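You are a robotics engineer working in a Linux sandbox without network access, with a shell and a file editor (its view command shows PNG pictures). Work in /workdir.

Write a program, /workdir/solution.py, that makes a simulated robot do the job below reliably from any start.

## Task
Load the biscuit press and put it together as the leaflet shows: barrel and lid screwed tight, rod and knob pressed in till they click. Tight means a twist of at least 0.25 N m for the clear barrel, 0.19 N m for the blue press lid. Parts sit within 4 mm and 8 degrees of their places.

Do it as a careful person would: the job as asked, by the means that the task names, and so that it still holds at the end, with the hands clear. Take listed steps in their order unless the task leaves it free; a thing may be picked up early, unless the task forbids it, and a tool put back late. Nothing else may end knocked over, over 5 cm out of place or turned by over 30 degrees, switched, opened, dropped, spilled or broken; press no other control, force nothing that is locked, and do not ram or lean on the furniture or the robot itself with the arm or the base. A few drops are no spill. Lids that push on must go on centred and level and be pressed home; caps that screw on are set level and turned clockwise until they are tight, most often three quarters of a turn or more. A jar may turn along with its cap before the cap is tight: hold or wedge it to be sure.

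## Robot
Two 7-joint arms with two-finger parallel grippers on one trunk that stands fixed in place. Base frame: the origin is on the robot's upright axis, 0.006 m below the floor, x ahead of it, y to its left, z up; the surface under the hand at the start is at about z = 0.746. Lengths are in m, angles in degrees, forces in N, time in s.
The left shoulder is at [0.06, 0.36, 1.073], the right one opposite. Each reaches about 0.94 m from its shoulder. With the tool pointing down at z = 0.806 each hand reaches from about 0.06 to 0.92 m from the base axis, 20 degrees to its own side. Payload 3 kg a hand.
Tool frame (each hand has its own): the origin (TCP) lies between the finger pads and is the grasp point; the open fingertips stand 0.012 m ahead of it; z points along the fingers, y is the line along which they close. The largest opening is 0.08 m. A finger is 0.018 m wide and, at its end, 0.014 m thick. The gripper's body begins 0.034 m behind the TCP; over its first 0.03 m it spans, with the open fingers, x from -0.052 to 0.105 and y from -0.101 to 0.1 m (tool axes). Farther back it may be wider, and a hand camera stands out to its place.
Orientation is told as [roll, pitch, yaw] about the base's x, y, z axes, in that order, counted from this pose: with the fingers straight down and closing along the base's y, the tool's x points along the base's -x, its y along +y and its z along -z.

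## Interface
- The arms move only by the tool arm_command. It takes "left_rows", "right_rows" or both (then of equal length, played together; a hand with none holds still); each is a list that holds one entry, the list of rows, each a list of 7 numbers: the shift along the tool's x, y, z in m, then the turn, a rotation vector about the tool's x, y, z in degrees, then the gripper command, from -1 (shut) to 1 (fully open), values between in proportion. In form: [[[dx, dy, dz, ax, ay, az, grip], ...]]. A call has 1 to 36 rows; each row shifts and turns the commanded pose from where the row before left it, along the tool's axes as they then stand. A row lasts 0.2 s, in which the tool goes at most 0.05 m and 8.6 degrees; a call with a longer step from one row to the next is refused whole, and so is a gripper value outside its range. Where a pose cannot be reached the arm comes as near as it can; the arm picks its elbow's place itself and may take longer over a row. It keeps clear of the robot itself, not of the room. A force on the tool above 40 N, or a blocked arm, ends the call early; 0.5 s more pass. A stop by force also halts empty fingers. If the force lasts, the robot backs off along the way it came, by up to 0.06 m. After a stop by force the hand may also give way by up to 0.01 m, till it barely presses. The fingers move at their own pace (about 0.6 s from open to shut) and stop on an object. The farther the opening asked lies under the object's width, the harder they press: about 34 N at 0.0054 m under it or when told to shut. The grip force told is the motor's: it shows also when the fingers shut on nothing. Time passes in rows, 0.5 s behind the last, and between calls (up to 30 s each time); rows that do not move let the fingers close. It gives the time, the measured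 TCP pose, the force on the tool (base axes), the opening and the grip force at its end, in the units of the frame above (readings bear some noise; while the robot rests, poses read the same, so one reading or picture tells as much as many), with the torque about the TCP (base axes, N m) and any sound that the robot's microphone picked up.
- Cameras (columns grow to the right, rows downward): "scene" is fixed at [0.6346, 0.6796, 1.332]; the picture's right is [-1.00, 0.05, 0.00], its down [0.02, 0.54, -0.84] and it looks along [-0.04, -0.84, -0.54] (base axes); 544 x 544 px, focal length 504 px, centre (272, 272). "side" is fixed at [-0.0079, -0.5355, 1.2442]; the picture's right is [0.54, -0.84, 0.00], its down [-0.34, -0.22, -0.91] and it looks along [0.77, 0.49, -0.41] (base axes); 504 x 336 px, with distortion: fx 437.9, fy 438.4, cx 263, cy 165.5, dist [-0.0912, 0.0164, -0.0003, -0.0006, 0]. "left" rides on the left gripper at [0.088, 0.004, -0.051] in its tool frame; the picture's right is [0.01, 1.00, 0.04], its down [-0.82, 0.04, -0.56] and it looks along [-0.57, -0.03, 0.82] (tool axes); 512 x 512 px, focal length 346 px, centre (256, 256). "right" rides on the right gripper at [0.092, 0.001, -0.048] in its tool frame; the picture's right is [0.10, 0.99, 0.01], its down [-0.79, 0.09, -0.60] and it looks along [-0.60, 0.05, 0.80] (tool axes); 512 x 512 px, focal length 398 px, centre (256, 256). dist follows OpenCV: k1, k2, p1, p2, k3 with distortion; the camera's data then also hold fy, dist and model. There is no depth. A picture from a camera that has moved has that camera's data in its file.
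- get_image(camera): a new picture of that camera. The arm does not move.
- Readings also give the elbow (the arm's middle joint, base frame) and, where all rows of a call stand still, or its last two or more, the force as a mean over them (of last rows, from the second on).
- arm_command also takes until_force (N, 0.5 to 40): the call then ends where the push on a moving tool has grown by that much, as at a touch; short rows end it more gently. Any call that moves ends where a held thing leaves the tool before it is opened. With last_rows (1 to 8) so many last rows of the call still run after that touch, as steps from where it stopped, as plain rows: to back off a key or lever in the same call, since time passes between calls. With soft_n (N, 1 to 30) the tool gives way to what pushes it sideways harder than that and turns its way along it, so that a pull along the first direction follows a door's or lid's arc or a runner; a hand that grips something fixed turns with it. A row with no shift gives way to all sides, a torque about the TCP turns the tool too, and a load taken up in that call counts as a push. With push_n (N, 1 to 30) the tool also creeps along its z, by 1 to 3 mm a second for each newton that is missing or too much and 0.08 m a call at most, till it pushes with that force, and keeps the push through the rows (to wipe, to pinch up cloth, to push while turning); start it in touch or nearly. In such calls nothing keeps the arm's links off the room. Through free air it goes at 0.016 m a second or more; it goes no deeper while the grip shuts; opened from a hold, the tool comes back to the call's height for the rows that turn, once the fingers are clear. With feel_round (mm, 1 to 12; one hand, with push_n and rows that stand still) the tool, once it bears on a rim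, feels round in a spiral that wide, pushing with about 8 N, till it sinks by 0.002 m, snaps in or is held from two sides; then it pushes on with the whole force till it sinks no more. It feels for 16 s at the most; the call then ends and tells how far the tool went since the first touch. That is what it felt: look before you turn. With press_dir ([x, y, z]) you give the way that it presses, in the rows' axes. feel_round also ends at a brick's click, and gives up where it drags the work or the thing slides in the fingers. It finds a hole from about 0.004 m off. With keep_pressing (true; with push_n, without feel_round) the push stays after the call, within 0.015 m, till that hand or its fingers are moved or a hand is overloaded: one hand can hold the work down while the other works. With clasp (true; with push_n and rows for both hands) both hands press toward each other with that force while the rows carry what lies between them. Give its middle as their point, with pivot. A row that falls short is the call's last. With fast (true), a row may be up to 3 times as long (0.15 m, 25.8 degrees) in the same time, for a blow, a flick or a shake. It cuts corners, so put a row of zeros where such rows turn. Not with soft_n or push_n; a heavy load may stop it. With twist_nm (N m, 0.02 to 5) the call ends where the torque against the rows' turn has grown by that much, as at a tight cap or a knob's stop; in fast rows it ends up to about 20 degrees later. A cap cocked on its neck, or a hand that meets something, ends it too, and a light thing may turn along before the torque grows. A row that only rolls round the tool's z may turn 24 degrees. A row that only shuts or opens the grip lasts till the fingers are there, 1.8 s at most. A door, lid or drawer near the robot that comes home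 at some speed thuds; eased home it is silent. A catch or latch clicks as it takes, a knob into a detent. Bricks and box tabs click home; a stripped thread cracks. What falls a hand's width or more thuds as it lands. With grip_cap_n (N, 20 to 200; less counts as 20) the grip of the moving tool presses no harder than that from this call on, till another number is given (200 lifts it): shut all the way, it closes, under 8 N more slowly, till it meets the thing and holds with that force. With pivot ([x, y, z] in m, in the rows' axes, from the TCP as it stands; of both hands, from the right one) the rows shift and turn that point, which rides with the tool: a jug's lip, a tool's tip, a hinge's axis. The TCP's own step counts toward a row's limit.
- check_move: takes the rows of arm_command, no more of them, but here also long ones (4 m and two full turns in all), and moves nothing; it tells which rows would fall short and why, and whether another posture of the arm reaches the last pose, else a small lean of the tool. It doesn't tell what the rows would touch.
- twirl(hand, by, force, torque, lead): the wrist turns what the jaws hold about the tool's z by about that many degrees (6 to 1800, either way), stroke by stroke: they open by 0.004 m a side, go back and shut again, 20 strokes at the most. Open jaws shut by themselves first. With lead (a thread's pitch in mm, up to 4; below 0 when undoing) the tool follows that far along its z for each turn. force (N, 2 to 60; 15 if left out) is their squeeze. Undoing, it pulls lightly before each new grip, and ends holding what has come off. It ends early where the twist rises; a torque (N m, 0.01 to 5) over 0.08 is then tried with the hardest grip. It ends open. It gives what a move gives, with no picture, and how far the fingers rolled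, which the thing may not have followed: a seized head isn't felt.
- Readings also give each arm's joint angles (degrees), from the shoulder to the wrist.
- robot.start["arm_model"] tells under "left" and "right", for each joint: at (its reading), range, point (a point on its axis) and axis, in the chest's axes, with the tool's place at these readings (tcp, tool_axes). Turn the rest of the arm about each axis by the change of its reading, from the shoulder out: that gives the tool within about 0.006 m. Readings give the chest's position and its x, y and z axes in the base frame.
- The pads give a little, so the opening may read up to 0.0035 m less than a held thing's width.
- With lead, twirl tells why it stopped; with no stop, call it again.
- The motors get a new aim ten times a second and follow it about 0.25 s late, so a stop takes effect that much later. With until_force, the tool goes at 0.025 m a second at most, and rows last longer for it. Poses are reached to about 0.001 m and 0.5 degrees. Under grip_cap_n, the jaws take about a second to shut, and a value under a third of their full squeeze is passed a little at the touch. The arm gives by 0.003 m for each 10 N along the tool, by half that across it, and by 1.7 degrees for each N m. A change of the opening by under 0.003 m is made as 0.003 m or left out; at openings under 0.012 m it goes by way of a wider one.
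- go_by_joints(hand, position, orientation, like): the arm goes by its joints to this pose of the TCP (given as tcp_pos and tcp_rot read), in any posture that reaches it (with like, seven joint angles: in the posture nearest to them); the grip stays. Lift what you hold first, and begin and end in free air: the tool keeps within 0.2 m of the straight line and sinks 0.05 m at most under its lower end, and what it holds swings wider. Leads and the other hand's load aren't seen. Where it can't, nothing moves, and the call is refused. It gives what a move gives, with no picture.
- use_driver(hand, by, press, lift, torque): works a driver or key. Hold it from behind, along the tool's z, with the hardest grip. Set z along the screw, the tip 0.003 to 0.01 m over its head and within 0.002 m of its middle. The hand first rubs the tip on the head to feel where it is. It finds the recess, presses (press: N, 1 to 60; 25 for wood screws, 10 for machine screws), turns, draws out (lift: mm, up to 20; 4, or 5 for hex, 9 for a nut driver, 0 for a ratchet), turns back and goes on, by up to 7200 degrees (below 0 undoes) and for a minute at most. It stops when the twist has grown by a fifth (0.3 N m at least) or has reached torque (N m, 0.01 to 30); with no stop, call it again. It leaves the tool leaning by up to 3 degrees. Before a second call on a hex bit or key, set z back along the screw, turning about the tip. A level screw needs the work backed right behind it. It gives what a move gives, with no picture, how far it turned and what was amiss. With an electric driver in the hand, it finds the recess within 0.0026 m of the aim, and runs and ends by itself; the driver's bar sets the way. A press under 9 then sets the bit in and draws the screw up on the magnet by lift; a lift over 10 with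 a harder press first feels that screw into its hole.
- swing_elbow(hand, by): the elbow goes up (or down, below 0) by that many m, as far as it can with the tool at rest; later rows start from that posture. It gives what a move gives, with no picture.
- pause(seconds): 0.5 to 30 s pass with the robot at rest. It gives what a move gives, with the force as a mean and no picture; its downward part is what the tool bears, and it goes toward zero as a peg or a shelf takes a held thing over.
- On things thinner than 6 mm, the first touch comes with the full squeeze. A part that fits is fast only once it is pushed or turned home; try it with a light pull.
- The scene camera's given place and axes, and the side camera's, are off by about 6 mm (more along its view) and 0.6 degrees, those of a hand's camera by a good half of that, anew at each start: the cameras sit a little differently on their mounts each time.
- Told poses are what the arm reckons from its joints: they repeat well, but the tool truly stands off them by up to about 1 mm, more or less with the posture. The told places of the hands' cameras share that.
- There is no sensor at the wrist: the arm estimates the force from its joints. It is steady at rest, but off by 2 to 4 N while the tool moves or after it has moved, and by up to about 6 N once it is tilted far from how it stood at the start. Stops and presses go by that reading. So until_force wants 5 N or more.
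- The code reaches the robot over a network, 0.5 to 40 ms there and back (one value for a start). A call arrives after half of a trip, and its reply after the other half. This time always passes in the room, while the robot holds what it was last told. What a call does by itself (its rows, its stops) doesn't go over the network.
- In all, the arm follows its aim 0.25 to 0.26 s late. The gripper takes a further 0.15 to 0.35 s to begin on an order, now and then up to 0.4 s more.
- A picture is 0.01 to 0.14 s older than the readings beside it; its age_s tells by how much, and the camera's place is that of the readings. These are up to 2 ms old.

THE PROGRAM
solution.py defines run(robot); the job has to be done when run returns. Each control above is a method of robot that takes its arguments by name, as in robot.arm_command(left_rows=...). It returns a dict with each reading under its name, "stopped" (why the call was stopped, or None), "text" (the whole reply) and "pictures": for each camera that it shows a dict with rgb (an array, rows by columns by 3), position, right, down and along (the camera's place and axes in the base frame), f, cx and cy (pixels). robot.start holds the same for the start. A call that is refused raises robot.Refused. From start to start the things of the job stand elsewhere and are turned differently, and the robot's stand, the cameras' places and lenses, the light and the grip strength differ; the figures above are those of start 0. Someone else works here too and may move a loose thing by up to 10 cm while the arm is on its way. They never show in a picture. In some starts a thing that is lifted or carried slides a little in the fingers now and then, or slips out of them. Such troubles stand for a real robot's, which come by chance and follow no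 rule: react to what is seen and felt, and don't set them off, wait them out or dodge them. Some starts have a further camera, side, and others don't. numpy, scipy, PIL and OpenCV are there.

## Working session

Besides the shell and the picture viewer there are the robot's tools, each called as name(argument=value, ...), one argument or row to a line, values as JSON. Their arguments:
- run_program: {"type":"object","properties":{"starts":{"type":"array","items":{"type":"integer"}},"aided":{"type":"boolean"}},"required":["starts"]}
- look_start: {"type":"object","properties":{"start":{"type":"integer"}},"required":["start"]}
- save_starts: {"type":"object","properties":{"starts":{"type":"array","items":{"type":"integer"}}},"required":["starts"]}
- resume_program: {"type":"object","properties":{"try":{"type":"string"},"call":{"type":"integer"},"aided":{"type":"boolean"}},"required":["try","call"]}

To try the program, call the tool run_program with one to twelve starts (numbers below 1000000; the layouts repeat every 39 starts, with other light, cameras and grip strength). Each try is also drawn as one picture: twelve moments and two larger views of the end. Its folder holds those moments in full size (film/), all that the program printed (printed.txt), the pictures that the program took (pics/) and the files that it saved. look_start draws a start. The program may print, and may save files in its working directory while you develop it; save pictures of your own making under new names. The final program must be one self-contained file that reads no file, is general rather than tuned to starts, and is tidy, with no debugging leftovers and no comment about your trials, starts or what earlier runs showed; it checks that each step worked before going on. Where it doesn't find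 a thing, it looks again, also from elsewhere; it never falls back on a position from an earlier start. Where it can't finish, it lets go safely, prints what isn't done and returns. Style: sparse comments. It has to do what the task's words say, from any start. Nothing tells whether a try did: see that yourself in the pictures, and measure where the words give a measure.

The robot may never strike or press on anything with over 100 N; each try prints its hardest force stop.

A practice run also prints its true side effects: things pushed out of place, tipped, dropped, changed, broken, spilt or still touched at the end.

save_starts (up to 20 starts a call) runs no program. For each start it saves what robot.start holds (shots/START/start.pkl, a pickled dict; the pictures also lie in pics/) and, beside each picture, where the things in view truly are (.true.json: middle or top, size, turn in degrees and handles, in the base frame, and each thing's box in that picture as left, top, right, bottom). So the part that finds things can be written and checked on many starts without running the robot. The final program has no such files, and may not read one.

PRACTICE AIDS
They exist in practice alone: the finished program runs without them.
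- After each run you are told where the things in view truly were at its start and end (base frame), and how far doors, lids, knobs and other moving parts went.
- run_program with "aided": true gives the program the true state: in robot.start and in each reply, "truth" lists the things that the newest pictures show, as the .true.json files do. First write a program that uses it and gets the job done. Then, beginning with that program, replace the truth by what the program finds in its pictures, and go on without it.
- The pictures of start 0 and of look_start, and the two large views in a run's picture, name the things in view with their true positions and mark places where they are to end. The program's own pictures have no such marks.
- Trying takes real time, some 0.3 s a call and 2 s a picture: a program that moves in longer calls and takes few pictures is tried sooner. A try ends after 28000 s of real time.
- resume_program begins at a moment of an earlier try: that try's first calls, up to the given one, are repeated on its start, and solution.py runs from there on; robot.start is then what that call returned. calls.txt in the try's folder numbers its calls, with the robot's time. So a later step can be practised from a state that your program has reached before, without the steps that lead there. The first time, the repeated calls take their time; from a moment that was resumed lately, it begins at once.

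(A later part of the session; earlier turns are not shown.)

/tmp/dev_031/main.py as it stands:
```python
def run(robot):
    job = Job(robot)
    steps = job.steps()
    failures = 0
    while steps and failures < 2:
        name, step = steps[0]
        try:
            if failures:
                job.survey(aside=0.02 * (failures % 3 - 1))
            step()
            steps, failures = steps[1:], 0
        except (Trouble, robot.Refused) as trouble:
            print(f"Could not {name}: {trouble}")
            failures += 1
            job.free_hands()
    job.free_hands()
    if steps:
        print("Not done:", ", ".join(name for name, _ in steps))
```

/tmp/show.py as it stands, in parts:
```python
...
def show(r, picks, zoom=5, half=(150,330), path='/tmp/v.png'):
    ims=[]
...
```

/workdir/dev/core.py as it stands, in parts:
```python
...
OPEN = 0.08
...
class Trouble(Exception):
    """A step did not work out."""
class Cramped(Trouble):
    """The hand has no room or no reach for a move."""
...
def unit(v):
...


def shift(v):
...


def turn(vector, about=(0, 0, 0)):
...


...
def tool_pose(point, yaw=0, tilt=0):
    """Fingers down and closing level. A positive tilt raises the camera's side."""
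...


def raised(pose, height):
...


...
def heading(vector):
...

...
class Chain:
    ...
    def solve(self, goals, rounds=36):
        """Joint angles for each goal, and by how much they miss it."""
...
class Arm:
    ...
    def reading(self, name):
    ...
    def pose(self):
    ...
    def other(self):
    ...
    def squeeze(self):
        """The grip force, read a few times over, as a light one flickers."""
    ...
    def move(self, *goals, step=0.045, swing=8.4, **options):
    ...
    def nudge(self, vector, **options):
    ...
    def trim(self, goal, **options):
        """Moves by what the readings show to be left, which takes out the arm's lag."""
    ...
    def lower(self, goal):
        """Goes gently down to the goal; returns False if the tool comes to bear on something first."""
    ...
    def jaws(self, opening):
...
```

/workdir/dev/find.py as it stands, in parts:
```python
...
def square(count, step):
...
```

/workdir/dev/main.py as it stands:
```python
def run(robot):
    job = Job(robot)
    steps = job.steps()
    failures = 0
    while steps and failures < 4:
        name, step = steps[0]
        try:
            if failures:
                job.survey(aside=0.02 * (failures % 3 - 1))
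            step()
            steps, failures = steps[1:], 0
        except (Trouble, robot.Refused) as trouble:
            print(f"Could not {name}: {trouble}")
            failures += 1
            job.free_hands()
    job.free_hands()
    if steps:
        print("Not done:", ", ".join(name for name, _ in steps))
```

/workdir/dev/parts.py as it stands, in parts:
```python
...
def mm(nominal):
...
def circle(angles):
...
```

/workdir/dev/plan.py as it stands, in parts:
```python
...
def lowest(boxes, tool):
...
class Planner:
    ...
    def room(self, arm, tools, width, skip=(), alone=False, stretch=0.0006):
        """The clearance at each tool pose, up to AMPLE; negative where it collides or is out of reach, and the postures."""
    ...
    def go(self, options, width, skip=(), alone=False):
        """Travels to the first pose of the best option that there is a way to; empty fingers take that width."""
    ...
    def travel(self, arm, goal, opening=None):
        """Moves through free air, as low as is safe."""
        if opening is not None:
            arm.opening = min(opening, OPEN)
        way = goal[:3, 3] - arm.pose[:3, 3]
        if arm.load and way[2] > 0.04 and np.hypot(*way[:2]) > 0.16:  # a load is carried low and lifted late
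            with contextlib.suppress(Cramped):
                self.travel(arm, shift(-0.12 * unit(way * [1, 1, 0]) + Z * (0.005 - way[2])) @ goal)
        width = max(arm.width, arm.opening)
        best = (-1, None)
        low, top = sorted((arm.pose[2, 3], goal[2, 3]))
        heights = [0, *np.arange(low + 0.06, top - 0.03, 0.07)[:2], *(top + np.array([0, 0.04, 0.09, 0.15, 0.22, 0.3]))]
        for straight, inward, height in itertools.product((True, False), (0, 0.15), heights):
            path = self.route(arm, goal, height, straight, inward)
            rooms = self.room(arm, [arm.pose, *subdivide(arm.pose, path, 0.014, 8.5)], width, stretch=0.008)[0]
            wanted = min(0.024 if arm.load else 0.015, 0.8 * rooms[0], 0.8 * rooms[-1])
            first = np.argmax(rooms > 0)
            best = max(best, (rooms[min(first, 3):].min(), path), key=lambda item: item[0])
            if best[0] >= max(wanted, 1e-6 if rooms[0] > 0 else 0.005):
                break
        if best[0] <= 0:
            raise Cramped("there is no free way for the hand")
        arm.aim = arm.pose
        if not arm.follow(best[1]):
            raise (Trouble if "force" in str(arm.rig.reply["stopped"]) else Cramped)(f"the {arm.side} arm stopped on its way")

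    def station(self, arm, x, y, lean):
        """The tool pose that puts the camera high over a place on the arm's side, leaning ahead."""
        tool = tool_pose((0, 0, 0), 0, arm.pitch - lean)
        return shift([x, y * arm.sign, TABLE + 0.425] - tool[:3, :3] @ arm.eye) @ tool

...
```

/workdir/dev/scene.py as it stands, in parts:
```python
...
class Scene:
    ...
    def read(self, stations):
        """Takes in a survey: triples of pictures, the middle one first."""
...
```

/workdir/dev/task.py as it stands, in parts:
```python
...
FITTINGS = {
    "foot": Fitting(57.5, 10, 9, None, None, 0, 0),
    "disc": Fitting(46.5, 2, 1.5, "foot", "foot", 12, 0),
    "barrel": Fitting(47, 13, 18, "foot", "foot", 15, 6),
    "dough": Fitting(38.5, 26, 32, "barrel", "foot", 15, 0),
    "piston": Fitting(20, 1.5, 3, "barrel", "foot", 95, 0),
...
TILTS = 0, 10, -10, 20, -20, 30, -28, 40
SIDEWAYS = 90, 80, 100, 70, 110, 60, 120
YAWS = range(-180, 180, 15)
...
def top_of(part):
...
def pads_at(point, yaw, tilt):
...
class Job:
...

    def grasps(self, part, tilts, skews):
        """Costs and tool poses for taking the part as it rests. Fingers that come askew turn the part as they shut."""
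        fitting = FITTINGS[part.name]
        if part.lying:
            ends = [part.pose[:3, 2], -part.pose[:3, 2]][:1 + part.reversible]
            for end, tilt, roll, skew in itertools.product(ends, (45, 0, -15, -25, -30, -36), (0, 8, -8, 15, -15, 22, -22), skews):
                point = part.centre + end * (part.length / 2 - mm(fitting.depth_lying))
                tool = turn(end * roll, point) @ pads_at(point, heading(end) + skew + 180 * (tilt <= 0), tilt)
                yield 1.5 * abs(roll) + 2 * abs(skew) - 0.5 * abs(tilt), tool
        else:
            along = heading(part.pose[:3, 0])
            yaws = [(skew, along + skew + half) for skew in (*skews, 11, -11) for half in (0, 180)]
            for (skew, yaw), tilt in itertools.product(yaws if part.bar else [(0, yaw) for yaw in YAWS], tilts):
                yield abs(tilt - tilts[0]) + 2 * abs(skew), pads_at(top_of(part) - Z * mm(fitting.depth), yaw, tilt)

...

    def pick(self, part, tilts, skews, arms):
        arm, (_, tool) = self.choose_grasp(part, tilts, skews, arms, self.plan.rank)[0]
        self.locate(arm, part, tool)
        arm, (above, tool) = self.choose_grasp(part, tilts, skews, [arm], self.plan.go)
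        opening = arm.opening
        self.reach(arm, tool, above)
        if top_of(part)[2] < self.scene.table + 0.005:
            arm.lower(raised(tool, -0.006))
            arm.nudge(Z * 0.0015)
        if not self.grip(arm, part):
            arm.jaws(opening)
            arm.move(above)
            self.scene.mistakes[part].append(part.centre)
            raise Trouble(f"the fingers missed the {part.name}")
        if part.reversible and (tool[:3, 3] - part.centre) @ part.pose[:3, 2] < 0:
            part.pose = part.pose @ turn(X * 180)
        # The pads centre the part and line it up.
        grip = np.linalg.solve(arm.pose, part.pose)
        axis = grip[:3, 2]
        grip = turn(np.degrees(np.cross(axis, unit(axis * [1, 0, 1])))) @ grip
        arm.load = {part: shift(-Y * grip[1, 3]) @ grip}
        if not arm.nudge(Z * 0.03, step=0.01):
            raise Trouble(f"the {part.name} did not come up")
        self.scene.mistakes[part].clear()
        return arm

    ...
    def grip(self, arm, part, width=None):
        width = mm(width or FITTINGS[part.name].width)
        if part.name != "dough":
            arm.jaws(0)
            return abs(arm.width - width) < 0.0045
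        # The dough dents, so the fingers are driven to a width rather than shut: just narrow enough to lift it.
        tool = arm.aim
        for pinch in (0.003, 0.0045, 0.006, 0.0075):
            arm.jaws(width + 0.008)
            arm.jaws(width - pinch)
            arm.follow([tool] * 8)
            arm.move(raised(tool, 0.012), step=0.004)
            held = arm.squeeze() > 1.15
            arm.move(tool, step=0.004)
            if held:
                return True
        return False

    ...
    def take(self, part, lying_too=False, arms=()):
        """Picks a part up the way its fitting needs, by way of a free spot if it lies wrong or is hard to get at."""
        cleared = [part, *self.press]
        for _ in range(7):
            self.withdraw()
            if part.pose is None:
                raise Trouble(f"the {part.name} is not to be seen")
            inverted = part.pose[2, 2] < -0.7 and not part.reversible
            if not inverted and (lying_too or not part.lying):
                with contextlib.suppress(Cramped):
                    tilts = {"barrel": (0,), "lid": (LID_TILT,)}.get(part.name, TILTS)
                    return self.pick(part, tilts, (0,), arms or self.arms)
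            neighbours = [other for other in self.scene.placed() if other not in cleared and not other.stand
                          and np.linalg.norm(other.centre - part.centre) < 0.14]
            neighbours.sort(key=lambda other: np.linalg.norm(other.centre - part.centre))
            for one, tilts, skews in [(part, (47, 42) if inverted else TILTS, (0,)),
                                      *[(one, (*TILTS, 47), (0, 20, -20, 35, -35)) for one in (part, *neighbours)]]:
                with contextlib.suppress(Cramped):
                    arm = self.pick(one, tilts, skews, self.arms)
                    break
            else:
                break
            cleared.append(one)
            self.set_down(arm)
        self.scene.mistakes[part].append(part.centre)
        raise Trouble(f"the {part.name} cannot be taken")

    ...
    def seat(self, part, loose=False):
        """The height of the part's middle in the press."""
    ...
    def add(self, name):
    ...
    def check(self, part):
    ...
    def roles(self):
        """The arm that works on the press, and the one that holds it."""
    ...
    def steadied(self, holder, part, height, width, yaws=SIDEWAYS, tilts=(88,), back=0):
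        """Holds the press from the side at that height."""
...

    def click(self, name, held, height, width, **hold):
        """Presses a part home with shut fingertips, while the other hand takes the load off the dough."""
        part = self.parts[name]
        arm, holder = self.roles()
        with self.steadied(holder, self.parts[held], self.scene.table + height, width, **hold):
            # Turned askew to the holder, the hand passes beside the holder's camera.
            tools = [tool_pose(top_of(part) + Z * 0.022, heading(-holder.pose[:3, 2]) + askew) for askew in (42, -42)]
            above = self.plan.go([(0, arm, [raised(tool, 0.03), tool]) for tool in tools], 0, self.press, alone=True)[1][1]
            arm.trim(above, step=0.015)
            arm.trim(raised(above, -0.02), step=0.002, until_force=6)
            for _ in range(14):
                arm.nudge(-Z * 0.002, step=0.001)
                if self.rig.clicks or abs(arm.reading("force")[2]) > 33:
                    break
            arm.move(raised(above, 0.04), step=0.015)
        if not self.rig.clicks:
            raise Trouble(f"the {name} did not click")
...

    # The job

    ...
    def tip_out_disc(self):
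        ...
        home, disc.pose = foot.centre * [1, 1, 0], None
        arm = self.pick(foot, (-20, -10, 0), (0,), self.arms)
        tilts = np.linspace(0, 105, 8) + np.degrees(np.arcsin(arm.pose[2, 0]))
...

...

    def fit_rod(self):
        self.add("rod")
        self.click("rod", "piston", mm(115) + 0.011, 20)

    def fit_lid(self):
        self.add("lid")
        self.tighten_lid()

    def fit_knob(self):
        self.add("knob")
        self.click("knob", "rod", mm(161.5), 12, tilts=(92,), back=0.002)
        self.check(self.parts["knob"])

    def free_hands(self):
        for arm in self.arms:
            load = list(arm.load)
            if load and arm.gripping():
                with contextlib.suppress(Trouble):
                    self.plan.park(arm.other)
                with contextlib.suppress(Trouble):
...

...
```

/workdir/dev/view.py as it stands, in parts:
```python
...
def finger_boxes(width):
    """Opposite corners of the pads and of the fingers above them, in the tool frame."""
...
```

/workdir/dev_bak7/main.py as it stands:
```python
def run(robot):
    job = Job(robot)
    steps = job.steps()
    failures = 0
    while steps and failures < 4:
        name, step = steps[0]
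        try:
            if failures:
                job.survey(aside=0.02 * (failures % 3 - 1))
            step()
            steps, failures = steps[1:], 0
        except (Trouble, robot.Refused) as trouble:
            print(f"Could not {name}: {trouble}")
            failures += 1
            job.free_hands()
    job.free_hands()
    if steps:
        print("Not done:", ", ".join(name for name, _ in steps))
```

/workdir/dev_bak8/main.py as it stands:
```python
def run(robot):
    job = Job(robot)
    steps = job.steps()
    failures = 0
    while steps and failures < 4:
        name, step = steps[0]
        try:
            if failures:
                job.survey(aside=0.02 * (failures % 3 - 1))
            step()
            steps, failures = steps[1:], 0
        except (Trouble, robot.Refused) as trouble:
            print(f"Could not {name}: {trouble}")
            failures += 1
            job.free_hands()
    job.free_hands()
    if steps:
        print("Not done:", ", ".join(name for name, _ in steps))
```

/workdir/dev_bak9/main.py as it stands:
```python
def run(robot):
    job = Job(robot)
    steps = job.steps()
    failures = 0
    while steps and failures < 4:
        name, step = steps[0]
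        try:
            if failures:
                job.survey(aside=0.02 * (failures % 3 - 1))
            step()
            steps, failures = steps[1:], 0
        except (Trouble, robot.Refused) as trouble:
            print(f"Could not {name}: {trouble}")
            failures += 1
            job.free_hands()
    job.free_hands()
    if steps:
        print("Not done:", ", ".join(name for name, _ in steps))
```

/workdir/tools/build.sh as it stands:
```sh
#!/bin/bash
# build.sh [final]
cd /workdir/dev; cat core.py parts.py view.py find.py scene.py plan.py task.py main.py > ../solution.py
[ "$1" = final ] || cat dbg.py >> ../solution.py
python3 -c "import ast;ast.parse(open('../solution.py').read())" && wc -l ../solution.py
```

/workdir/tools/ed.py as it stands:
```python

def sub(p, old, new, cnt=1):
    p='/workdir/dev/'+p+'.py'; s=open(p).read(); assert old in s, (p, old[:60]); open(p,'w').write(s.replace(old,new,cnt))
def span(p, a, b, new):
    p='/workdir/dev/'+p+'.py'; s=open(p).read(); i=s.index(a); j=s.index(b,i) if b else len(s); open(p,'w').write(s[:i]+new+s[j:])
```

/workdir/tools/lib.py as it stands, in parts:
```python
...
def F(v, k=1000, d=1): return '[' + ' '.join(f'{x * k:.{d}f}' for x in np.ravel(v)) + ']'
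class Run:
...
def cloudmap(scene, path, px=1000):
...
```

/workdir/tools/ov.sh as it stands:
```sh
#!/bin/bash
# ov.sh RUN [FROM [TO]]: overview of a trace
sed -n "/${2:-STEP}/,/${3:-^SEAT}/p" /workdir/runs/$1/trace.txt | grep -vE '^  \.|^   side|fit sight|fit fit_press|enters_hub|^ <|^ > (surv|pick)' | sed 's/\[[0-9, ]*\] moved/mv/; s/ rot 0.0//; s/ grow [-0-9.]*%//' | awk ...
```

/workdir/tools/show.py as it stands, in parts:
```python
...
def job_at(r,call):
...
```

```bash
cd /workdir && tail -2 runs/050_start156/calls.txt | cut -c1-100; cat > /tmp/e.py <<'EOF'
exec(open('/workdir/tools/ed.py').read())
sub('task','''            arm.nudge(Z * 0.0015)
        if not self.grip(arm, part):''','''            arm.nudge(Z * 0.0005)
        if not self.grip(arm, part):''')
sub('task','''        if part.name != "dough":
            arm.jaws(0)
''','''        if part.name == "disc":  # shut at full speed, the fingertips would ride over its thin edge
            arm.jaws(width + 0.004)
            arm.jaws(width - 0.003)
            return arm.squeeze() > 3
        if part.name != "dough":
            arm.jaws(0)
''')
EOF
python /tmp/e.py && tools/build.sh; echo "050_start156 472 only 1" > resume.txt
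```

```text
603 648.5 s arm_command
604 648.6 s get_image
1940 ../solution.py
```

resume_program(
  try="050_start156",
  call=472,
  aided=true,
)

```text
start 156: the program ran to its end; ended at 903 s after 421 calls; force stops 0; side effects: none; picture: runs/051_start156/film.png
truly, at the start (base frame, m): press foot middle [0.837, -0.073, 0.759], turned 126.0 degrees; star disc middle [0.672, 0.126, 0.78], turned -92.0 degrees; chilled dough log middle [0.625, 0.199, 0.788], turned 14.0 degrees; white piston middle [0.602, -0.105, 0.761], turned -39.0 degrees; red dosing collar middle [0.576, -0.241, 0.756], turned 161.0 degrees; black cross handle middle [0.694, -0.328, 0.755], turned 127.0 degrees; clear barrel middle [0.809, 0.103, 0.771], turned -104.0 degrees; piston rod middle [0.67, 0.048, 0.798], turned 32.0 degrees; blue press lid middle [0.715, -0.112, 0.76], turned -169.0 degrees; blue end knob middle [0.785, 0.021, 0.756], turned -138.0 degrees; biscuit chimney middle [0.725, 0.382, 0.765], turned -118.0 degrees; parts holder middle [0.669, 0.089, 0.762], turned -89.0 degrees; biscuit fence middle [0.84, 0.236, 0.77], turned -88.0 degrees; biscuit fence middle [0.837, 0.332, 0.77], turned -88.0 degrees; red lollipop middle [0.899, 0.218, 0.785], turned -88.0 degrees; biscuit rack middle [0.868, 0.285, 0.755], turned -88.0 degrees
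truly, at the end (base frame, m): press foot middle [0.479, -0.001, 0.759], turned 0.0 degrees; star disc middle [0.479, -0.001, 0.76], turned -83.0 degrees; chilled dough log middle [0.625, 0.199, 0.788], turned 14.0 degrees; white piston middle [0.602, -0.105, 0.761], turned -39.0 degrees; red dosing collar middle [0.576, -0.241, 0.756], turned 161.0 degrees; black cross handle middle [0.694, -0.328, 0.755], turned 127.0 degrees; clear barrel middle [0.809, 0.103, 0.771], turned -104.0 degrees; piston rod middle [0.67, 0.048, 0.798], turned 32.0 degrees; blue press lid middle [0.715, -0.112, 0.76], turned -169.0 degrees; blue end knob middle [0.785, 0.021, 0.756], turned -138.0 degrees; biscuit chimney middle [0.725, 0.382, 0.765], turned -118.0 degrees
Could not lay in the star disc: the disc is not where it was seen
Could not lay in the star disc: the disc slipped out of the fingers
Could not lay in the star disc: the disc is not where it was seen
```

```bash
cd /workdir && sed -n '/STEP 472/,/FAILED/p' runs/051_start156/trace.txt | grep -vE "side|fit_press" | cut -c1-130 | head -50
```

```text
STEP 472 lay in the star disc
 > pick 472 disc   
  . 473 go/travel l 18 511 [448.4 0.4 788.3] [5 4 -163] F [-0 0 1] Tz 0.16 -0.05 w 79.9 0.0  
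  . 476 locate/circle_round l 6 514 [448.2 0.8 788.4] [4 -5 -72] F [2 0 -1] Tz -0.11 -0.03 w 79.9 0.0  
  fit locate disc [475, 478] moved [-5.6 -8.4 0.2] rot 0.0 err [-2.9 -46.9 0.6] tilt 0 grow 0.1% score 0.00 1.00
 < pick 478 TROUBLE the disc is not where it was seen
FAILED 478 lay in the star disc Trouble('the disc is not where it was seen') ['fit_disc', 'add', 'insert', 'take', 'pick', 'locate
```

```bash
cd /workdir && grep -E "STEP|FAILED|grip/|pick/nudge|held th|SIGHT" runs/051_start156/trace.txt | cut -c1-150 | head -50
```

```text
STEP 472 lay in the star disc
FAILED 478 lay in the star disc Trouble('the disc is not where it was seen') ['fit_disc', 'add', 'insert', 'take', 'pick', 'locate']
STEP 587 lay in the star disc
  . 599 pick/nudge l 1 623 [464.1 143.2 758.8] [0 0 -30] F [2 -1 -1] Tz 0.12 0.09 w 64.1 0.0  
  . 600 grip/jaws l 1 624 [464.1 143.2 758.8] [0 0 -30] F [2 -1 -0] Tz 0.15 0.1 w 52.1 0.1  
  . 601 grip/jaws l 1 625 [464.1 143.2 758.8] [0 0 -30] F [2 -1 -0] Tz 0.15 0.1 w 48.0 19.1  
  . 602 grip/squeeze l 2 626 [464.1 143.2 758.8] [0 0 -30] F [2 -1 -0] Tz 0.15 0.1 w 48.0 19.0  
  . 603 grip/squeeze l 2 627 [464.1 143.2 758.8] [0 0 -30] F [2 -1 -0] Tz 0.15 0.1 w 48.0 18.8  
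  . 604 grip/squeeze l 2 628 [464.1 143.2 758.8] [0 0 -30] F [2 -1 -0] Tz 0.15 0.1 w 48.0 18.7  
  . 605 pick/nudge l 3 629 [463.2 143.4 789.2] [0 -0 -30] F [1 -1 -1] Tz -0.31 0.09 w 44.9 0.0 !! {'stopped': 'stopped in row 3 (left hand): the held 
FAILED 608 lay in the star disc Slipped('the disc slipped out of the fingers') ['fit_disc', 'add', 'insert', 'take', 'pick', 'nudge', 'move', 'follow'
STEP 725 lay in the star disc
FAILED 731 lay in the star disc Trouble('the disc is not where it was seen') ['fit_disc', 'add', 'insert', 'take', 'pick', 'locate']
STEP 840 lay in the star disc
  . 852 pick/nudge l 1 843 [434.5 234.9 758.9] [0 0 0] F [2 -1 1] Tz -0.1 0.07 w 63.8 0.1  
  . 853 grip/jaws l 1 844 [434.5 234.9 758.9] [0 0 0] F [2 -2 1] Tz -0.09 0.07 w 51.8 0.2  
  . 854 grip/jaws l 1 845 [434.5 234.9 758.9] [0 0 0] F [2 -2 1] Tz -0.1 0.06 w 48.0 19.1  
  . 855 grip/squeeze l 2 846 [434.5 234.9 758.9] [0 0 0] F [2 -1 1] Tz -0.09 0.06 w 48.0 19.3  
  . 856 grip/squeeze l 2 847 [434.5 234.9 758.9] [0 0 0] F [2 -2 1] Tz -0.09 0.06 w 48.0 18.9  
  . 857 grip/squeeze l 2 848 [434.5 234.9 758.9] [0 0 0] F [2 -1 1] Tz -0.09 0.06 w 48.0 19.4  
  . 858 pick/nudge l 3 849 [434.5 234.8 789.1] [0 0 0] F [0 -1 -1] Tz -0.15 0.06 w 48.0 19.2  
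  SIGHT disc shift [-0.1 -0.5 1.1] turn [0.0 -0.0 0.0] relerr [-0.0 1.2 0.8] blind [0.0 1.7 -0.3] tilt 1
```

```bash
cd /workdir && sed -i 's/failures < 4/failures < 6/' dev/main.py && tools/ov.sh 047_start150 "STEP.*handle" | head -24; echo; tools/ov.sh 047_start152 "STEP.*knob" | head -12; echo; tools/ov.sh 047_start153 "STEP.*rod" "STEP.*lid" | head -20
```

```text
STEP 1090 slip on the handle
FAILED 1091 slip on the handle Trouble('the handle cannot be taken') ['add', 'insert', 'take']
   presence foot 0.60/1 handle 0.63/3 knob 0.69/3
   press err [1.1 -0.4 0.9] score 0.47
STEP 1199 slip on the handle
FAILED 1199 slip on the handle Trouble('the handle cannot be taken') ['add', 'insert', 'take']
   presence foot 0.53/1 handle 0.65/3 knob 0.69/3
   press err [1.1 -0.4 0.9] score 0.48
STEP 1309 slip on the handle
  fit locate handle mv [-2.8 -0.3 -0.8] rot 0.4 err [-0.5 0.9 -0.1] tilt 0 score 0.69 0.69
 > set_down 1319 right
  fit locate handle mv [-0.0 0.1 -0.2] rot 0.7 err [0.2 0.5 0.6] tilt 0 score 0.32 0.33
FAILED 1337 slip on the handle Slipped('the handle slipped out of the fingers') ['add', 'insert', 'take', 'pick', 'nudge', 'move', 'follow', 'check_load']
   presence foot 0.61/1 handle 0.27/13 knob 0.71/3
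   spot handle [505 -255 742] z1.0 0 score 0.59 rival 0.31 err [0 1 1] tilt 0
   press err [1.1 -0.4 0.9] score 0.47
STEP 1452 slip on the handle
  fit locate handle mv [-0.6 1.9 -0.4] rot 0.5 err [-0.1 0.5 0.4] tilt 0 score 0.73 0.74
  SIGHT handle shift [-0.5 -0.5 5.3] turn [0.1 -0.4 -0.0] relerr [0.1 1.7 3.2] blind [0.6 2.2 -2.1] tilt 0
 > sink 1480 right  
  fit refined handle mv [-0.1 0.1 -0.0] rot -0.3 err [-1.1 1.7 2.9] tilt 0  score 0.64 0.55
STEP 1497 click on the knob
  fit locate knob mv [0.6 -2.5 -1.3] err [-0.2 0.3 -0.1] tilt 0 score 0.75 0.79
  SIGHT knob shift [-2.6 0.6 5.2] turn [0.0 -3.1 0.0] relerr [-1.6 -0.2 1.9] blind [1.1 -0.7 -3.2] tilt 0

STEP 995 click on the knob
  fit locate knob mv [0.9 0.8 -0.9] err [0.6 0.3 -0.6] tilt 0 score 0.73 0.76
FAILED 1006 click on the knob Cramped('there is no free way for the hand') ['fit_knob', 'add', 'insert', 'present', 'go']
 > set_down 1009 left
   presence foot 0.61/2 knob 0.70/1
   press err [-1.3 -1.0 0.4] score 0.42
STEP 1122 click on the knob
  fit locate knob mv [-0.6 -0.2 -1.0] err [0.5 -0.4 -0.8] tilt 0 score 0.73 0.77
  SIGHT knob shift [0.2 -0.5 0.5] turn [-0.1 -5.5 -0.0] relerr [0.0 1.2 0.2] blind [-0.2 1.7 -0.3] tilt 0
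 > sink 1151 left  
  fit refined knob mv [-0.2 0.8 -0.4] err [-0.5 -0.1 -1.9] tilt 0  score 0.56 0.51
 > click 1166 knob rod  

STEP 503 click in the rod
  fit locate rod mv [2.1 -3.4 -0.0] err [1.3 1.4 -0.1] tilt 0 score 0.49 0.44
  SIGHT rod shift [-0.4 0.3 0.2] turn [-0.1 0.5 0.0] relerr [0.3 -1.0 1.0] blind [0.7 -1.3 0.7] tilt 0
 > sink 532 left  
  fit refined rod mv [-0.1 -0.4 -0.1] rot -0.2 err [0.5 0.9 0.9] tilt 0  score 0.42 0.38
 > click 551 rod piston  
FAILED 578 click in the rod Trouble('the rod did not click') ['fit_rod', 'click']
   presence foot 0.60/1 lid 0.80/1 collar 0.56/3 handle 0.59/4 knob 0.63/4
   press err [0.2 -1.9 -0.0] score 0.44
STEP 688 click in the rod
  fit refined rod mv [-0.0 -0.1 -0.4] rot -0.2 err [0.2 0.4 1.7] tilt 0  score 0.44 0.44
 > click 697 rod piston  
STEP 716 screw on the lid
```

```bash
cd /workdir && sed -n '/> click 551/,/FAILED 578/p;/> click 697/,/STEP 716/p' runs/047_start153/trace.txt | cut -c1-135 | sed 's/Tz [-0-9. ]*//' ; cat > /tmp/d.py <<'EOF'
exec(open('/workdir/tools/show.py').read())
ims=[]
for n,c in (('047_start150',1090),('047_start150',1309),('047_start152',1006)):
    r=Run(n); j=job_at(r,c); cloudmap(j.scene,'/tmp/c.png',px=700); im=np.array(Image.open('/tmp/c.png')); ims.append(im[80:620,400:900] if '150' in n else im[80:620,150:750])
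    print(F(j.arms[0].pose[:3,3]),F(j.arms[0].reading('tcp_rot'),1),F(j.arms[0].reading('joint angles'),1),F(j.press[0].centre))
Image.fromarray(np.hstack(ims)).save('/tmp/m.png')
EOF
python -W ignore /tmp/d.py
```

```text
 > click 551 rod piston  
  . 552 park/travel l 13 837 [427.0 433.5 1095.9] [-0 20 0] F [-1 1 1] w 80.1 0.0  
  . 553 go/travel l 17 842 [453.7 29.7 861.3] [-0 88 90] F [-3 -0 3] w 59.2 0.2  
   side 555 [-0.0 -0.1 -1.0] 0.60
  . 556 click/steadied l 3 844 [453.3 -21.3 859.3] [1 88 90] F [-4 1 3] w 59.2 0.0  
  . 557 reach/trim l 9 846 [455.8 -61.5 858.9] [1 88 90] F [-3 1 4] w 59.2 0.1  
  . 558 grip/jaws l 1 848 [456.1 -61.4 859.2] [-1 88 89] F [-4 1 3] w 18.9 31.1  
  . 559 go/travel r 12 851 [455.1 -65.5 983.3] [0 0 48] F [0 -0 1] w 0.0 23.8  
  . 560 click/trim r 3 852 [455.7 -65.7 953.1] [0 -0 48] F [-1 0 1] w 0.0 23.8  
  . 561 click/trim r 11 855 [456.3 -64.9 942.2] [-0 0 48] F [0 0 -0] w 0.0 24.0 !! {'stopped': 'stopped in row 10 (right h
  . 562 click/nudge r 2 856 [455.5 -65.2 941.5] [-0 0 48] F [0 1 5] w 0.0 24.1  
  . 563 click/nudge r 2 856 [456.1 -64.6 941.4] [-0 0 48] F [0 1 6] w 0.0 24.1  
  . 564 click/nudge r 2 857 [456.1 -64.2 941.1] [-0 -0 48] F [0 1 10] w 0.0 24.5  
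  . 565 click/nudge r 2 858 [456.8 -64.5 940.7] [-1 -0 48] F [-0 1 17] w 0.0 24.1  
  . 566 click/nudge r 2 859 [457.6 -64.3 939.9] [-1 -0 48] F [-1 1 18] w 0.0 24.2  
  . 567 click/nudge r 2 860 [457.1 -64.3 938.0] [-1 -0 48] F [0 1 18] w 0.0 25.2  
  . 568 click/nudge r 2 861 [457.0 -63.7 936.0] [-1 -0 48] F [1 1 17] w 0.0 24.1  
  . 569 click/nudge r 2 862 [456.5 -63.8 933.3] [-0 -0 48] F [-1 1 18] w 0.0 23.9  
  . 570 click/nudge r 2 863 [456.6 -64.0 932.9] [-1 -0 48] F [-1 1 22] w 0.0 24.2  
  . 571 click/nudge r 2 864 [456.7 -64.0 931.2] [-1 -0 48] F [-2 1 22] w 0.0 24.0  
  . 572 click/nudge r 2 864 [456.5 -63.7 929.5] [-1 -0 48] F [-1 1 24] w 0.0 24.0  
  . 573 click/nudge r 2 865 [456.5 -63.8 928.4] [-1 -0 48] F [-1 1 24] w 0.0 24.3  
  . 574 click/nudge r 2 866 [456.7 -63.7 926.8] [-1 -0 48] F [-2 0 27] w 0.0 24.3  
  . 575 click/nudge r 2 867 [456.9 -63.3 925.6] [-1 -0 48] F [-2 0 28] w 0.0 24.1  
  . 576 fit_rod/click r 6 869 [454.3 -65.5 992.2] [0 -0 48] F [0 0 -1] w 0.0 24.1  
  . 577 steadied/jaws l 1 871 [455.9 -61.7 860.0] [-6 88 84] F [-3 1 3] w 59.5 0.1  
  . 578 click/steadied l 5 872 [455.8 29.3 861.0] [2 88 92] F [-4 -0 3] w 59.5 0.0  
 < click 578 TROUBLE the rod did not click
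FAILED 578 click in the rod Trouble('the rod did not click') ['fit_rod', 'click']
 > click 697 rod piston  
  . 698 park/travel l 13 978 [426.7 434.0 1096.0] [0 20 0] F [-2 3 0] w 80.1 0.1  
  . 699 go/travel l 17 982 [453.9 26.8 863.0] [7 88 97] F [-3 0 6] w 59.2 0.1  
   side 701 [-0.0 0.1 -1.5] 0.53
  . 702 click/steadied l 3 984 [454.4 -23.1 862.0] [4 88 94] F [-3 1 5] w 59.2 0.2  
  . 703 reach/trim l 8 986 [455.1 -62.4 859.2] [7 88 98] F [-4 -1 3] w 59.2 0.1  
  . 704 grip/jaws l 1 987 [455.3 -62.3 858.7] [7 88 97] F [-4 -2 3] w 18.9 31.1  
  . 705 go/travel r 12 990 [456.6 -65.6 982.0] [0 0 48] F [-0 -0 0] w 0.0 21.0  
  . 706 click/trim r 3 991 [454.6 -65.8 952.4] [0 0 48] F [-0 -0 0] w 0.0 20.7  
  . 707 click/trim r 11 994 [455.0 -65.3 940.1] [-0 -0 48] F [-1 -0 1] w 0.0 20.9 !! {'stopped': 'stopped in row 9 (right 
  . 708 click/nudge r 2 995 [455.0 -65.3 939.7] [-0 -0 48] F [-1 -0 4] w 0.0 21.2  
  . 709 click/nudge r 2 996 [455.4 -65.0 939.3] [-0 -0 48] F [-1 -0 8] w 0.0 21.2  
  . 710 click/nudge r 2 996 [455.6 -64.7 939.2] [-0 -1 48] F [-1 -0 10] w 0.0 21.4  
  . 711 click/nudge r 2 997 [456.2 -64.4 939.2] [-0 -1 48] F [-1 0 15] w 0.0 21.4  
  . 712 click/nudge r 2 998 [456.4 -64.5 938.5] [-0 -1 48] F [-0 0 18] w 0.0 21.1  
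  . 713 click/nudge r 2 999 [456.4 -64.5 936.6] [-0 -1 48] F [-0 0 17] w 0.0 20.5 !! {'heard': 'snap'} 
  . 714 fit_rod/click r 5 1001 [454.8 -65.9 992.3] [0 -0 48] F [-0 1 -1] w 0.0 20.7  
  . 715 steadied/jaws l 1 1002 [455.2 -62.3 857.8] [7 88 97] F [-3 -1 3] w 58.8 0.1  
  . 716 click/steadied l 5 1003 [454.9 27.4 861.8] [7 88 97] F [-3 0 3] w 58.8 0.0  
STEP 716 screw on the lid
[420.7 427.1 1089.1] [0.0 26.0 0.1] [-107.4 48.8 115.2 127.7 -32.0 104.8 26.9] [453.1 26.6 746.9]
[421.3 426.7 1088.5] [-0.3 25.7 -0.2] [-98.1 65.3 114.5 126.1 -40.2 114.0 38.1] [453.1 26.6 746.9]
[532.8 62.3 792.1] [-0.1 -9.7 -164.6] [-37.5 81.5 76.1 113.1 -77.4 74.3 -93.1] [445.7 39.0 757.4]
```

View /tmp/m.png

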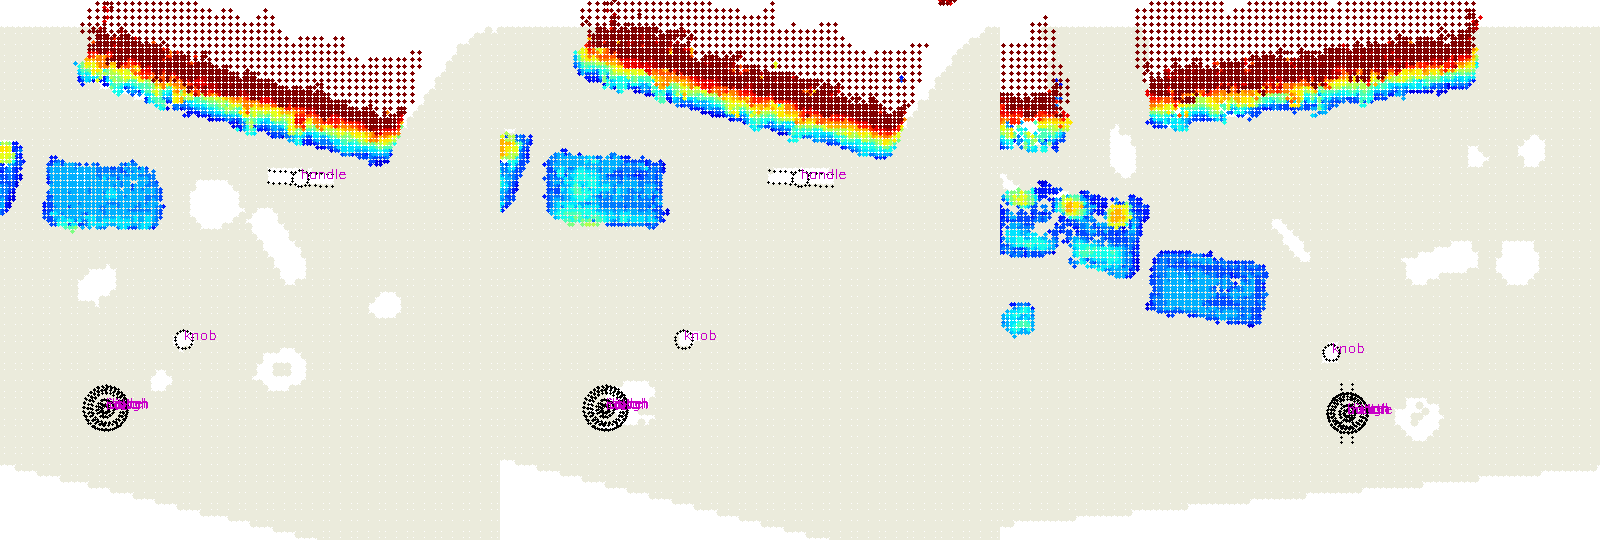

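```bash
cd /workdir && cat > tools/clicks.py <<'EOF'
import glob,re,sys
for f in sorted(glob.glob('/workdir/runs/*/trace.txt')):
    if f.split('/')[3]<sys.argv[2]: continue
    L=open(f).read().split('\n'); 
    for i,l in enumerate(L):
        if l.startswith(' > click') and l.split()[3]==sys.argv[1]:
            out=[];z0=None;g=''
            for m in L[i+1:i+40]:
                t=m.replace('[',' ').replace(']',' ').split()
                if 'grip/jaws' in m: g=t[t.index('w')+2]
                if 'click/nudge' in m:
                    z=float(t[8]); z0=z0 or z; out.append('%s@%.1f'%(t[15],z0-z)+'*'*('snap' in m))
                if 'steadied/jaws' in m and out: break
            print(f.split('/')[3],g,*out[-6:])
EOF
python tools/clicks.py rod 028; echo; python tools/clicks.py knob 040
```

```text
044_start138 28.5 6@0.0 10@0.6 13@0.7 17@1.0 19@2.1*
044_start148 31.4 4@0.0 7@0.5 12@0.6 14@0.6 14@1.8*
044_start149 43.7 3@0.0 6@0.5 12@0.8 11@1.9*
046_start143 28.8 4@0.0 5@0.2 11@0.5 18@1.8*
046_start146 36.1 6@0.0 10@0.5 13@0.5 16@0.6 20@2.0*
046_start151 42.4 7@0.0 10@0.5 14@1.4*
047_start150 27.7 2@0.0 7@0.5 9@1.3 13@2.5*
047_start152 42.4 3@0.0 5@0.8 7@0.9 12@1.7 14@2.2*
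047_start153 31.1 22@8.6 22@10.3 24@12.0 24@13.1 27@14.7 28@15.9
047_start153 31.1 4@0.0 8@0.4 10@0.5 15@0.5 18@1.2 17@3.1*
047_start154 40.8 5@0.0 8@0.5 11@1.2 15@1.1 19@2.3*
047_start155 40.9 3@0.0 5@0.3 10@0.5 13@1.6*

044_start138 29.1 6@0.0 11@0.1 15@0.3 20@0.4 22@0.6 28@1.5*
044_start148 31.0 6@0.0 11@0.2 15@0.3 18@1.2*
044_start149 43.9 5@0.0 10@0.1 14@0.2 19@0.5 23@1.3*
046_start143 28.8 5@0.0 11@0.1 16@0.4 17@1.4*
046_start146 35.6 6@0.0 10@0.2 16@0.4 18@1.6*
046_start151 42.8 8@0.0 13@0.2 18@0.5 22@1.3*
047_start150 28.1 2@0.0 6@0.5 9@0.8 13@1.5*
047_start152 41.7 5@0.0 10@0.2 12@1.5*
047_start153 31.0 6@0.0 12@0.2 15@1.3*
047_start155 40.6 4@0.0 9@0.2 14@0.3 16@1.3*
```

```bash
cd /workdir && sed -n '/STEP 995/,/FAILED 1006/p' runs/047_start152/trace.txt | cut -c1-200; cat > /tmp/d.py <<'EOF'
exec(open('/workdir/tools/show.py').read())
r=Run('047_start152'); j=job_at(r,1006); a=j.arms[0]
path=[raised(a.pose,h) for h in np.arange(0,0.3,0.02)]
rooms,joints=j.plan.room(a,path,a.width,stretch=0.008); print(F(rooms)); print(F(joints[0],1),F(joints[-1],1), a.chain.low,a.chain.high); print(F(a.chain.solve(path)[1]))
EOF
python -W ignore /tmp/d.py
```

```text
STEP 995 click on the knob
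  . 996 park/travel r 13 1463 [422.0 -436.9 1094.5] [0 23 -0] F [2 2 -0] Tz 0.15 -0.15 w 79.8 0.0  
 > pick 996 knob   
  . 997 go/travel l 18 1468 [542.2 65.5 836.5] [-9 -5 -105] F [0 0 -0] Tz 0.01 0.1 w 80.2 0.0  
  . 1000 locate/circle_round l 4 1470 [541.7 65.4 836.7] [-0 -10 -165] F [1 0 -0] Tz -0.08 0.13 w 80.2 0.1  
  fit locate knob [999, 1002] moved [0.9 0.8 -0.9] rot 0.0 err [0.6 0.3 -0.6] tilt 0 grow 0.6% score 0.73 0.76
  . 1003 go/travel l 2 1472 [532.2 62.5 788.2] [0 -10 -165] F [0 -1 -1] Tz -0.22 0.09 w 39.1 0.1  
  . 1004 reach/trim l 6 1474 [532.8 61.5 761.9] [-0 -10 -165] F [0 0 0] Tz -0.15 0.11 w 39.1 0.1  
  . 1005 grip/jaws l 1 1475 [532.6 61.6 761.8] [-0 -10 -165] F [0 1 -0] Tz -0.15 0.11 w 22.4 41.9  
  . 1006 pick/nudge l 3 1476 [532.8 62.3 792.1] [-0 -10 -165] F [0 0 -2] Tz -0.17 0.09 w 22.4 41.7  
FAILED 1006 click on the knob Cramped('there is no free way for the hand') ['fit_knob', 'add', 'insert', 'present', 'go']
[12.6 10.5 4.1 0.8 -0.3 7.4 25.0 25.0 25.0 25.0 25.0 25.0 25.0 25.0 25.0]
[17.3 32.1 13.4 119.2 -0.6 36.5 -135.0] [15.3 6.0 15.3 109.9 5.6 71.2 -136.1] [-156.  -91. -156.   42. -125.  -25. -201.] [156.  91. 156. 166. 125. 171. 111.]
[0.0 0.0 0.0 0.0 0.0 0.0 0.0 0.0 0.0 0.0 0.0 0.0 0.0 0.0 0.0]
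```

```bash
cd /workdir && cat > /tmp/e.py <<'EOF'
exec(open('/workdir/tools/ed.py').read())
sub('plan','''        if best[0] <= 0:
            raise Cramped("there is no free way for the hand")
        arm.aim''','''        if best[0] <= 0:
            if self.sidestep(arm, width):
                return self.travel(arm, goal)
            raise Cramped("there is no free way for the hand")
        arm.aim''')
sub('plan','''    def station(self''','''    def sidestep(self, arm, width):
        """Gets the hand out from under what keeps it from rising; returns whether it did."""
        ways = np.vstack([np.zeros(3), 0.04 * circle(np.arange(0, 360, 30))])
        paths = [[shift(way * min(1, i / 4) + Z * 0.01 * max(0, i - 4)) @ arm.pose for i in range(1, 20)] for way in ways]
        rooms = self.room(arm, paths, width, stretch=0.008)[0].reshape(len(ways), -1).min(1)
        return rooms[0] < 0.002 and rooms.max() > 0.005 and arm.trim(shift(ways[rooms.argmax()]) @ arm.pose, step=0.01)

    def station(self''')
span('task','    def grasps(self','    def pick(self','''    def grasps(self, part, tilts, skew):
        """Costs and tool poses for taking the part as it rests. Fingers that come askew turn the part as they shut."""
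        fitting = FITTINGS[part.name]
        if part.lying:
            ends = [part.pose[:3, 2], -part.pose[:3, 2]][:1 + part.reversible]
            for end, tilt, roll, off in itertools.product(ends, (45, 0, -15, -25, -30, -36), (0, 8, -8, 15, -15, 22, -22), {skew, -skew}):
                point = part.centre + end * (part.length / 2 - mm(fitting.depth_lying))
                tool = turn(end * roll, point) @ pads_at(point, heading(end) + off + 180 * (tilt <= 0), tilt)
                yield 1.5 * abs(roll) - 0.5 * abs(tilt), tool
        else:
            along = heading(part.pose[:3, 0])
            yaws = [(off, along + off + half) for off in {skew, -skew, 11, -11} for half in (0, 180)]
            for (off, yaw), tilt in itertools.product(yaws if part.bar else [(0, yaw) for yaw in YAWS], tilts):
                yield abs(tilt - tilts[0]) + 2 * abs(off), pads_at(top_of(part) - Z * mm(fitting.depth), yaw, tilt)

    def choose_grasp(self, part, tilts, skew, arms, decide):
        floor = self.scene.table + mm(25.5 * bool(part.stand)) + 0.0015
        span = (mm(FITTINGS[part.name].width) + 0.018 * np.sin(np.radians(skew))) / np.cos(np.radians(skew))
        for margin in (0.016, 0.007) if span < OPEN - 0.005 else ():
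            opening = min(OPEN, span + margin)
            options = []
            for cost, tool in self.grasps(part, tilts, skew):
                tips = lowest(finger_boxes(opening), tool)
                poses = [raised(tool, top_of(part)[2] + 0.012 - tips), raised(tool, max(0, floor - tips))]
                options += [(cost + 2000 * max(0, floor - tips), arm, poses) for arm in arms]
            with contextlib.suppress(Cramped):
                return decide(options, opening, [part])
        raise Cramped(f"there is no room to take the {part.name}")

''')
sub('task','def pick(self, part, tilts, skews, arms):','def pick(self, part, tilts, skew, arms):')
sub('task','self.choose_grasp(part, tilts, skews,','self.choose_grasp(part, tilts, skew,',2)
sub('task','return self.pick(part, tilts, (0,), arms or self.arms)','return self.pick(part, tilts, 0, arms or self.arms)')
sub('task','self.pick(foot, (-20, -10, 0), (0,), self.arms)','self.pick(foot, (-20, -10, 0), 0, self.arms)')
sub('task','''            for one, tilts, skews in [(part, (47, 42) if inverted else TILTS, (0,)),
                                      *[(one, (*TILTS, 47), (0, 20, -20, 35, -35)) for one in (part, *neighbours)]]:
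                with contextlib.suppress(Cramped):
                    arm = self.pick(one, tilts, skews, self.arms)''','''            resorts = [(one, (*TILTS, 47), skew) for one in (part, *neighbours) for skew in (SKEWS if one.directed else [0])]
            for one, tilts, skew in [(part, (47, 42) if inverted else TILTS, 0), *resorts]:
                with contextlib.suppress(Cramped):
                    arm = self.pick(one, tilts, skew, self.arms)''')
sub('task','SIDEWAYS = 90','SKEWS = 0, 20, 35, 45, 54\nSIDEWAYS = 90')
span('task','    def click(self','    # The job','''    def click(self, arm, part, top):
        """Presses a part home with shut fingertips, while the other hand takes the load off the dough."""
        # Turned askew to the holder, the hand passes beside the holder's camera.
        tools = [tool_pose(top + Z * 0.022, heading(-arm.other.pose[:3, 2]) + askew) for askew in (42, -42)]
        above = self.plan.go([(0, arm, [raised(tool, 0.03), tool]) for tool in tools], 0, self.press, alone=True)[1][1]
        arm.trim(above, step=0.015)
        arm.lower(raised(above, -0.02))
        level = arm.pose[2, 3]
        for _ in range(12):
            arm.nudge(-Z * 0.002, step=0.001)
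            if self.rig.clicks or abs(arm.reading("force")[2]) > 35 or level - arm.pose[2, 3] > 0.0035:
                break
        arm.move(raised(above, 0.04), step=0.015)
        part.pose[2, 3] = self.seat(part, not self.rig.clicks)

    @contextlib.contextmanager
    def perched(self, holder):
        """Rests the held piston on the barrel's rim, which bears more than the fingers can; yields how far it moved."""
        home = holder.pose
        up, aside = Z * (mm(20) + 0.006), mm(17) * unit(home[:3, 2] * [-1, -1, 0])
        holder.move(shift(up) @ home, shift(up + aside) @ home, step=0.004)
        holder.lower(shift(aside + Z * mm(15)) @ home)
        try:
            yield aside + Z * mm(20)
        finally:
            holder.trim(shift(up + aside + Z * 0.004) @ home, step=0.004)
            for hop in sorted(square(2, 0.0008), key=np.linalg.norm):
                holder.trim(shift(up + hop) @ home, step=0.004)
                if holder.lower(shift(hop + Z * 0.005) @ home):
                    break
                holder.nudge(Z * 0.005)
            holder.lower(shift(hop) @ home)

''')
span('task','    def fit_rod(self','    def fit_lid','''    def fit_rod(self):
        rod = self.parts["rod"]
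        self.add("rod")
        for support in (lambda _: contextlib.nullcontext(0), self.perched):
            arm, holder = self.roles()
            with self.steadied(holder, self.parts["piston"], self.scene.table + mm(115) + 0.011, 20), support(holder) as moved:
                self.click(arm, rod, top_of(rod) + moved)
            if self.rig.clicks:
                return self.check(rod)
        raise Trouble("the rod did not click")

''')
span('task','    def fit_knob(self','    def free_hands','''    def fit_knob(self):
        knob = self.parts["knob"]
        self.add("knob")
        arm, holder = self.roles()
        with self.steadied(holder, self.parts["rod"], self.scene.table + mm(161.5), 12, tilts=(92,), back=0.002):
            self.click(arm, knob, top_of(knob))
        if not self.rig.clicks:
            raise Trouble("the knob did not click")
        self.check(knob)

''')
sub('task','for support in (lambda _: contextlib.nullcontext(0), self.perched):','for support in (self.perched,):  #TEST')
EOF
python /tmp/e.py && tools/build.sh; echo "047_start153 503 only 1" > resume.txt; cat > /tmp/d.py <<'EOF'
exec(open('/workdir/tools/show.py').read())
r=Run('047_start150')
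for c in (1090,1199):
  j=job_at(r,c); h=j.parts['handle']
  for sk in SKEWS:
    try: a,p=j.choose_grasp(h,(*TILTS,47),sk,j.arms,j.plan.rank)[0]; print(c,sk,a.side,heading(p[1][:3,1])-90,F(j.plan.room(a,p,0.07,[h])[0]))
    except Cramped: print(c,sk,'no')
EOF
python -W ignore /tmp/d.py
```

```text
1977 ../solution.py
1090 0 no
1090 20 no
1090 35 no
1090 45 right -228.42619308877434 [15.9 2.8]
1090 54 right -219.4261930887743 [20.2 8.3]
1199 0 no
1199 20 no
1199 35 no
1199 45 right -228.42619308877434 [14.8 6.7]
1199 54 right -39.4261930887743 [22.3 6.4]
```

resume_program(
  try="047_start153",
  call=503,
  aided=true,
)

```text
start 153: the program ran to its end; ended at 898 s after 89 calls; force stops 0; side effects: none; picture: runs/052_start153/film.png
truly, at the start (base frame, m): press foot middle [0.71, 0.015, 0.75], turned 62.0 degrees; star disc middle [0.579, 0.214, 0.769], turned -91.0 degrees; chilled dough log middle [0.494, 0.241, 0.776], turned -38.0 degrees; white piston middle [0.665, -0.06, 0.751], turned -157.0 degrees; red dosing collar middle [0.446, 0.041, 0.746], turned -61.0 degrees; black cross handle middle [0.545, 0.005, 0.745], turned -145.0 degrees; clear barrel middle [0.757, 0.179, 0.761], turned 148.0 degrees; piston rod middle [0.555, 0.145, 0.786], turned 162.0 degrees; blue press lid middle [0.726, -0.151, 0.75], turned 17.0 degrees; blue end knob middle [0.479, 0.015, 0.747], turned 130.0 degrees; biscuit chimney middle [0.554, 0.465, 0.756], turned -106.0 degrees; biscuit fence middle [0.712, 0.347, 0.762], turned -91.0 degrees; parts holder middle [0.567, 0.182, 0.752], turned -107.0 degrees; red lollipop middle [0.77, 0.327, 0.776], turned -91.0 degrees; biscuit fence middle [0.714, 0.444, 0.762], turned -91.0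 degrees; biscuit tree middle [0.771, 0.396, 0.777], turned -91.0 degrees
truly, at the end (base frame, m): press foot middle [0.456, -0.066, 0.75], turned 24.0 degrees; star disc middle [0.456, -0.067, 0.75], turned -144.0 degrees; chilled dough log middle [0.454, -0.067, 0.79], turned -106.0 degrees; white piston middle [0.455, -0.066, 0.842], turned -82.0 degrees; red dosing collar middle [0.446, 0.041, 0.746], turned -61.0 degrees; black cross handle middle [0.545, 0.005, 0.745], turned -145.0 degrees; clear barrel middle [0.456, -0.066, 0.8], turned 63.0 degrees; piston rod middle [0.455, -0.066, 0.885], turned 90.0 degrees; blue press lid middle [0.725, -0.151, 0.75], turned 15.0 degrees; blue end knob middle [0.479, 0.015, 0.747], turned 130.0 degrees; biscuit chimney middle [0.554, 0.465, 0.756], turned -106.0 degrees; biscuit fence middle [0.714, 0.444, 0.762], turned -91.0 degrees; biscuit fence middle [0.712, 0.347, 0.762], turned -91.0 degrees
```

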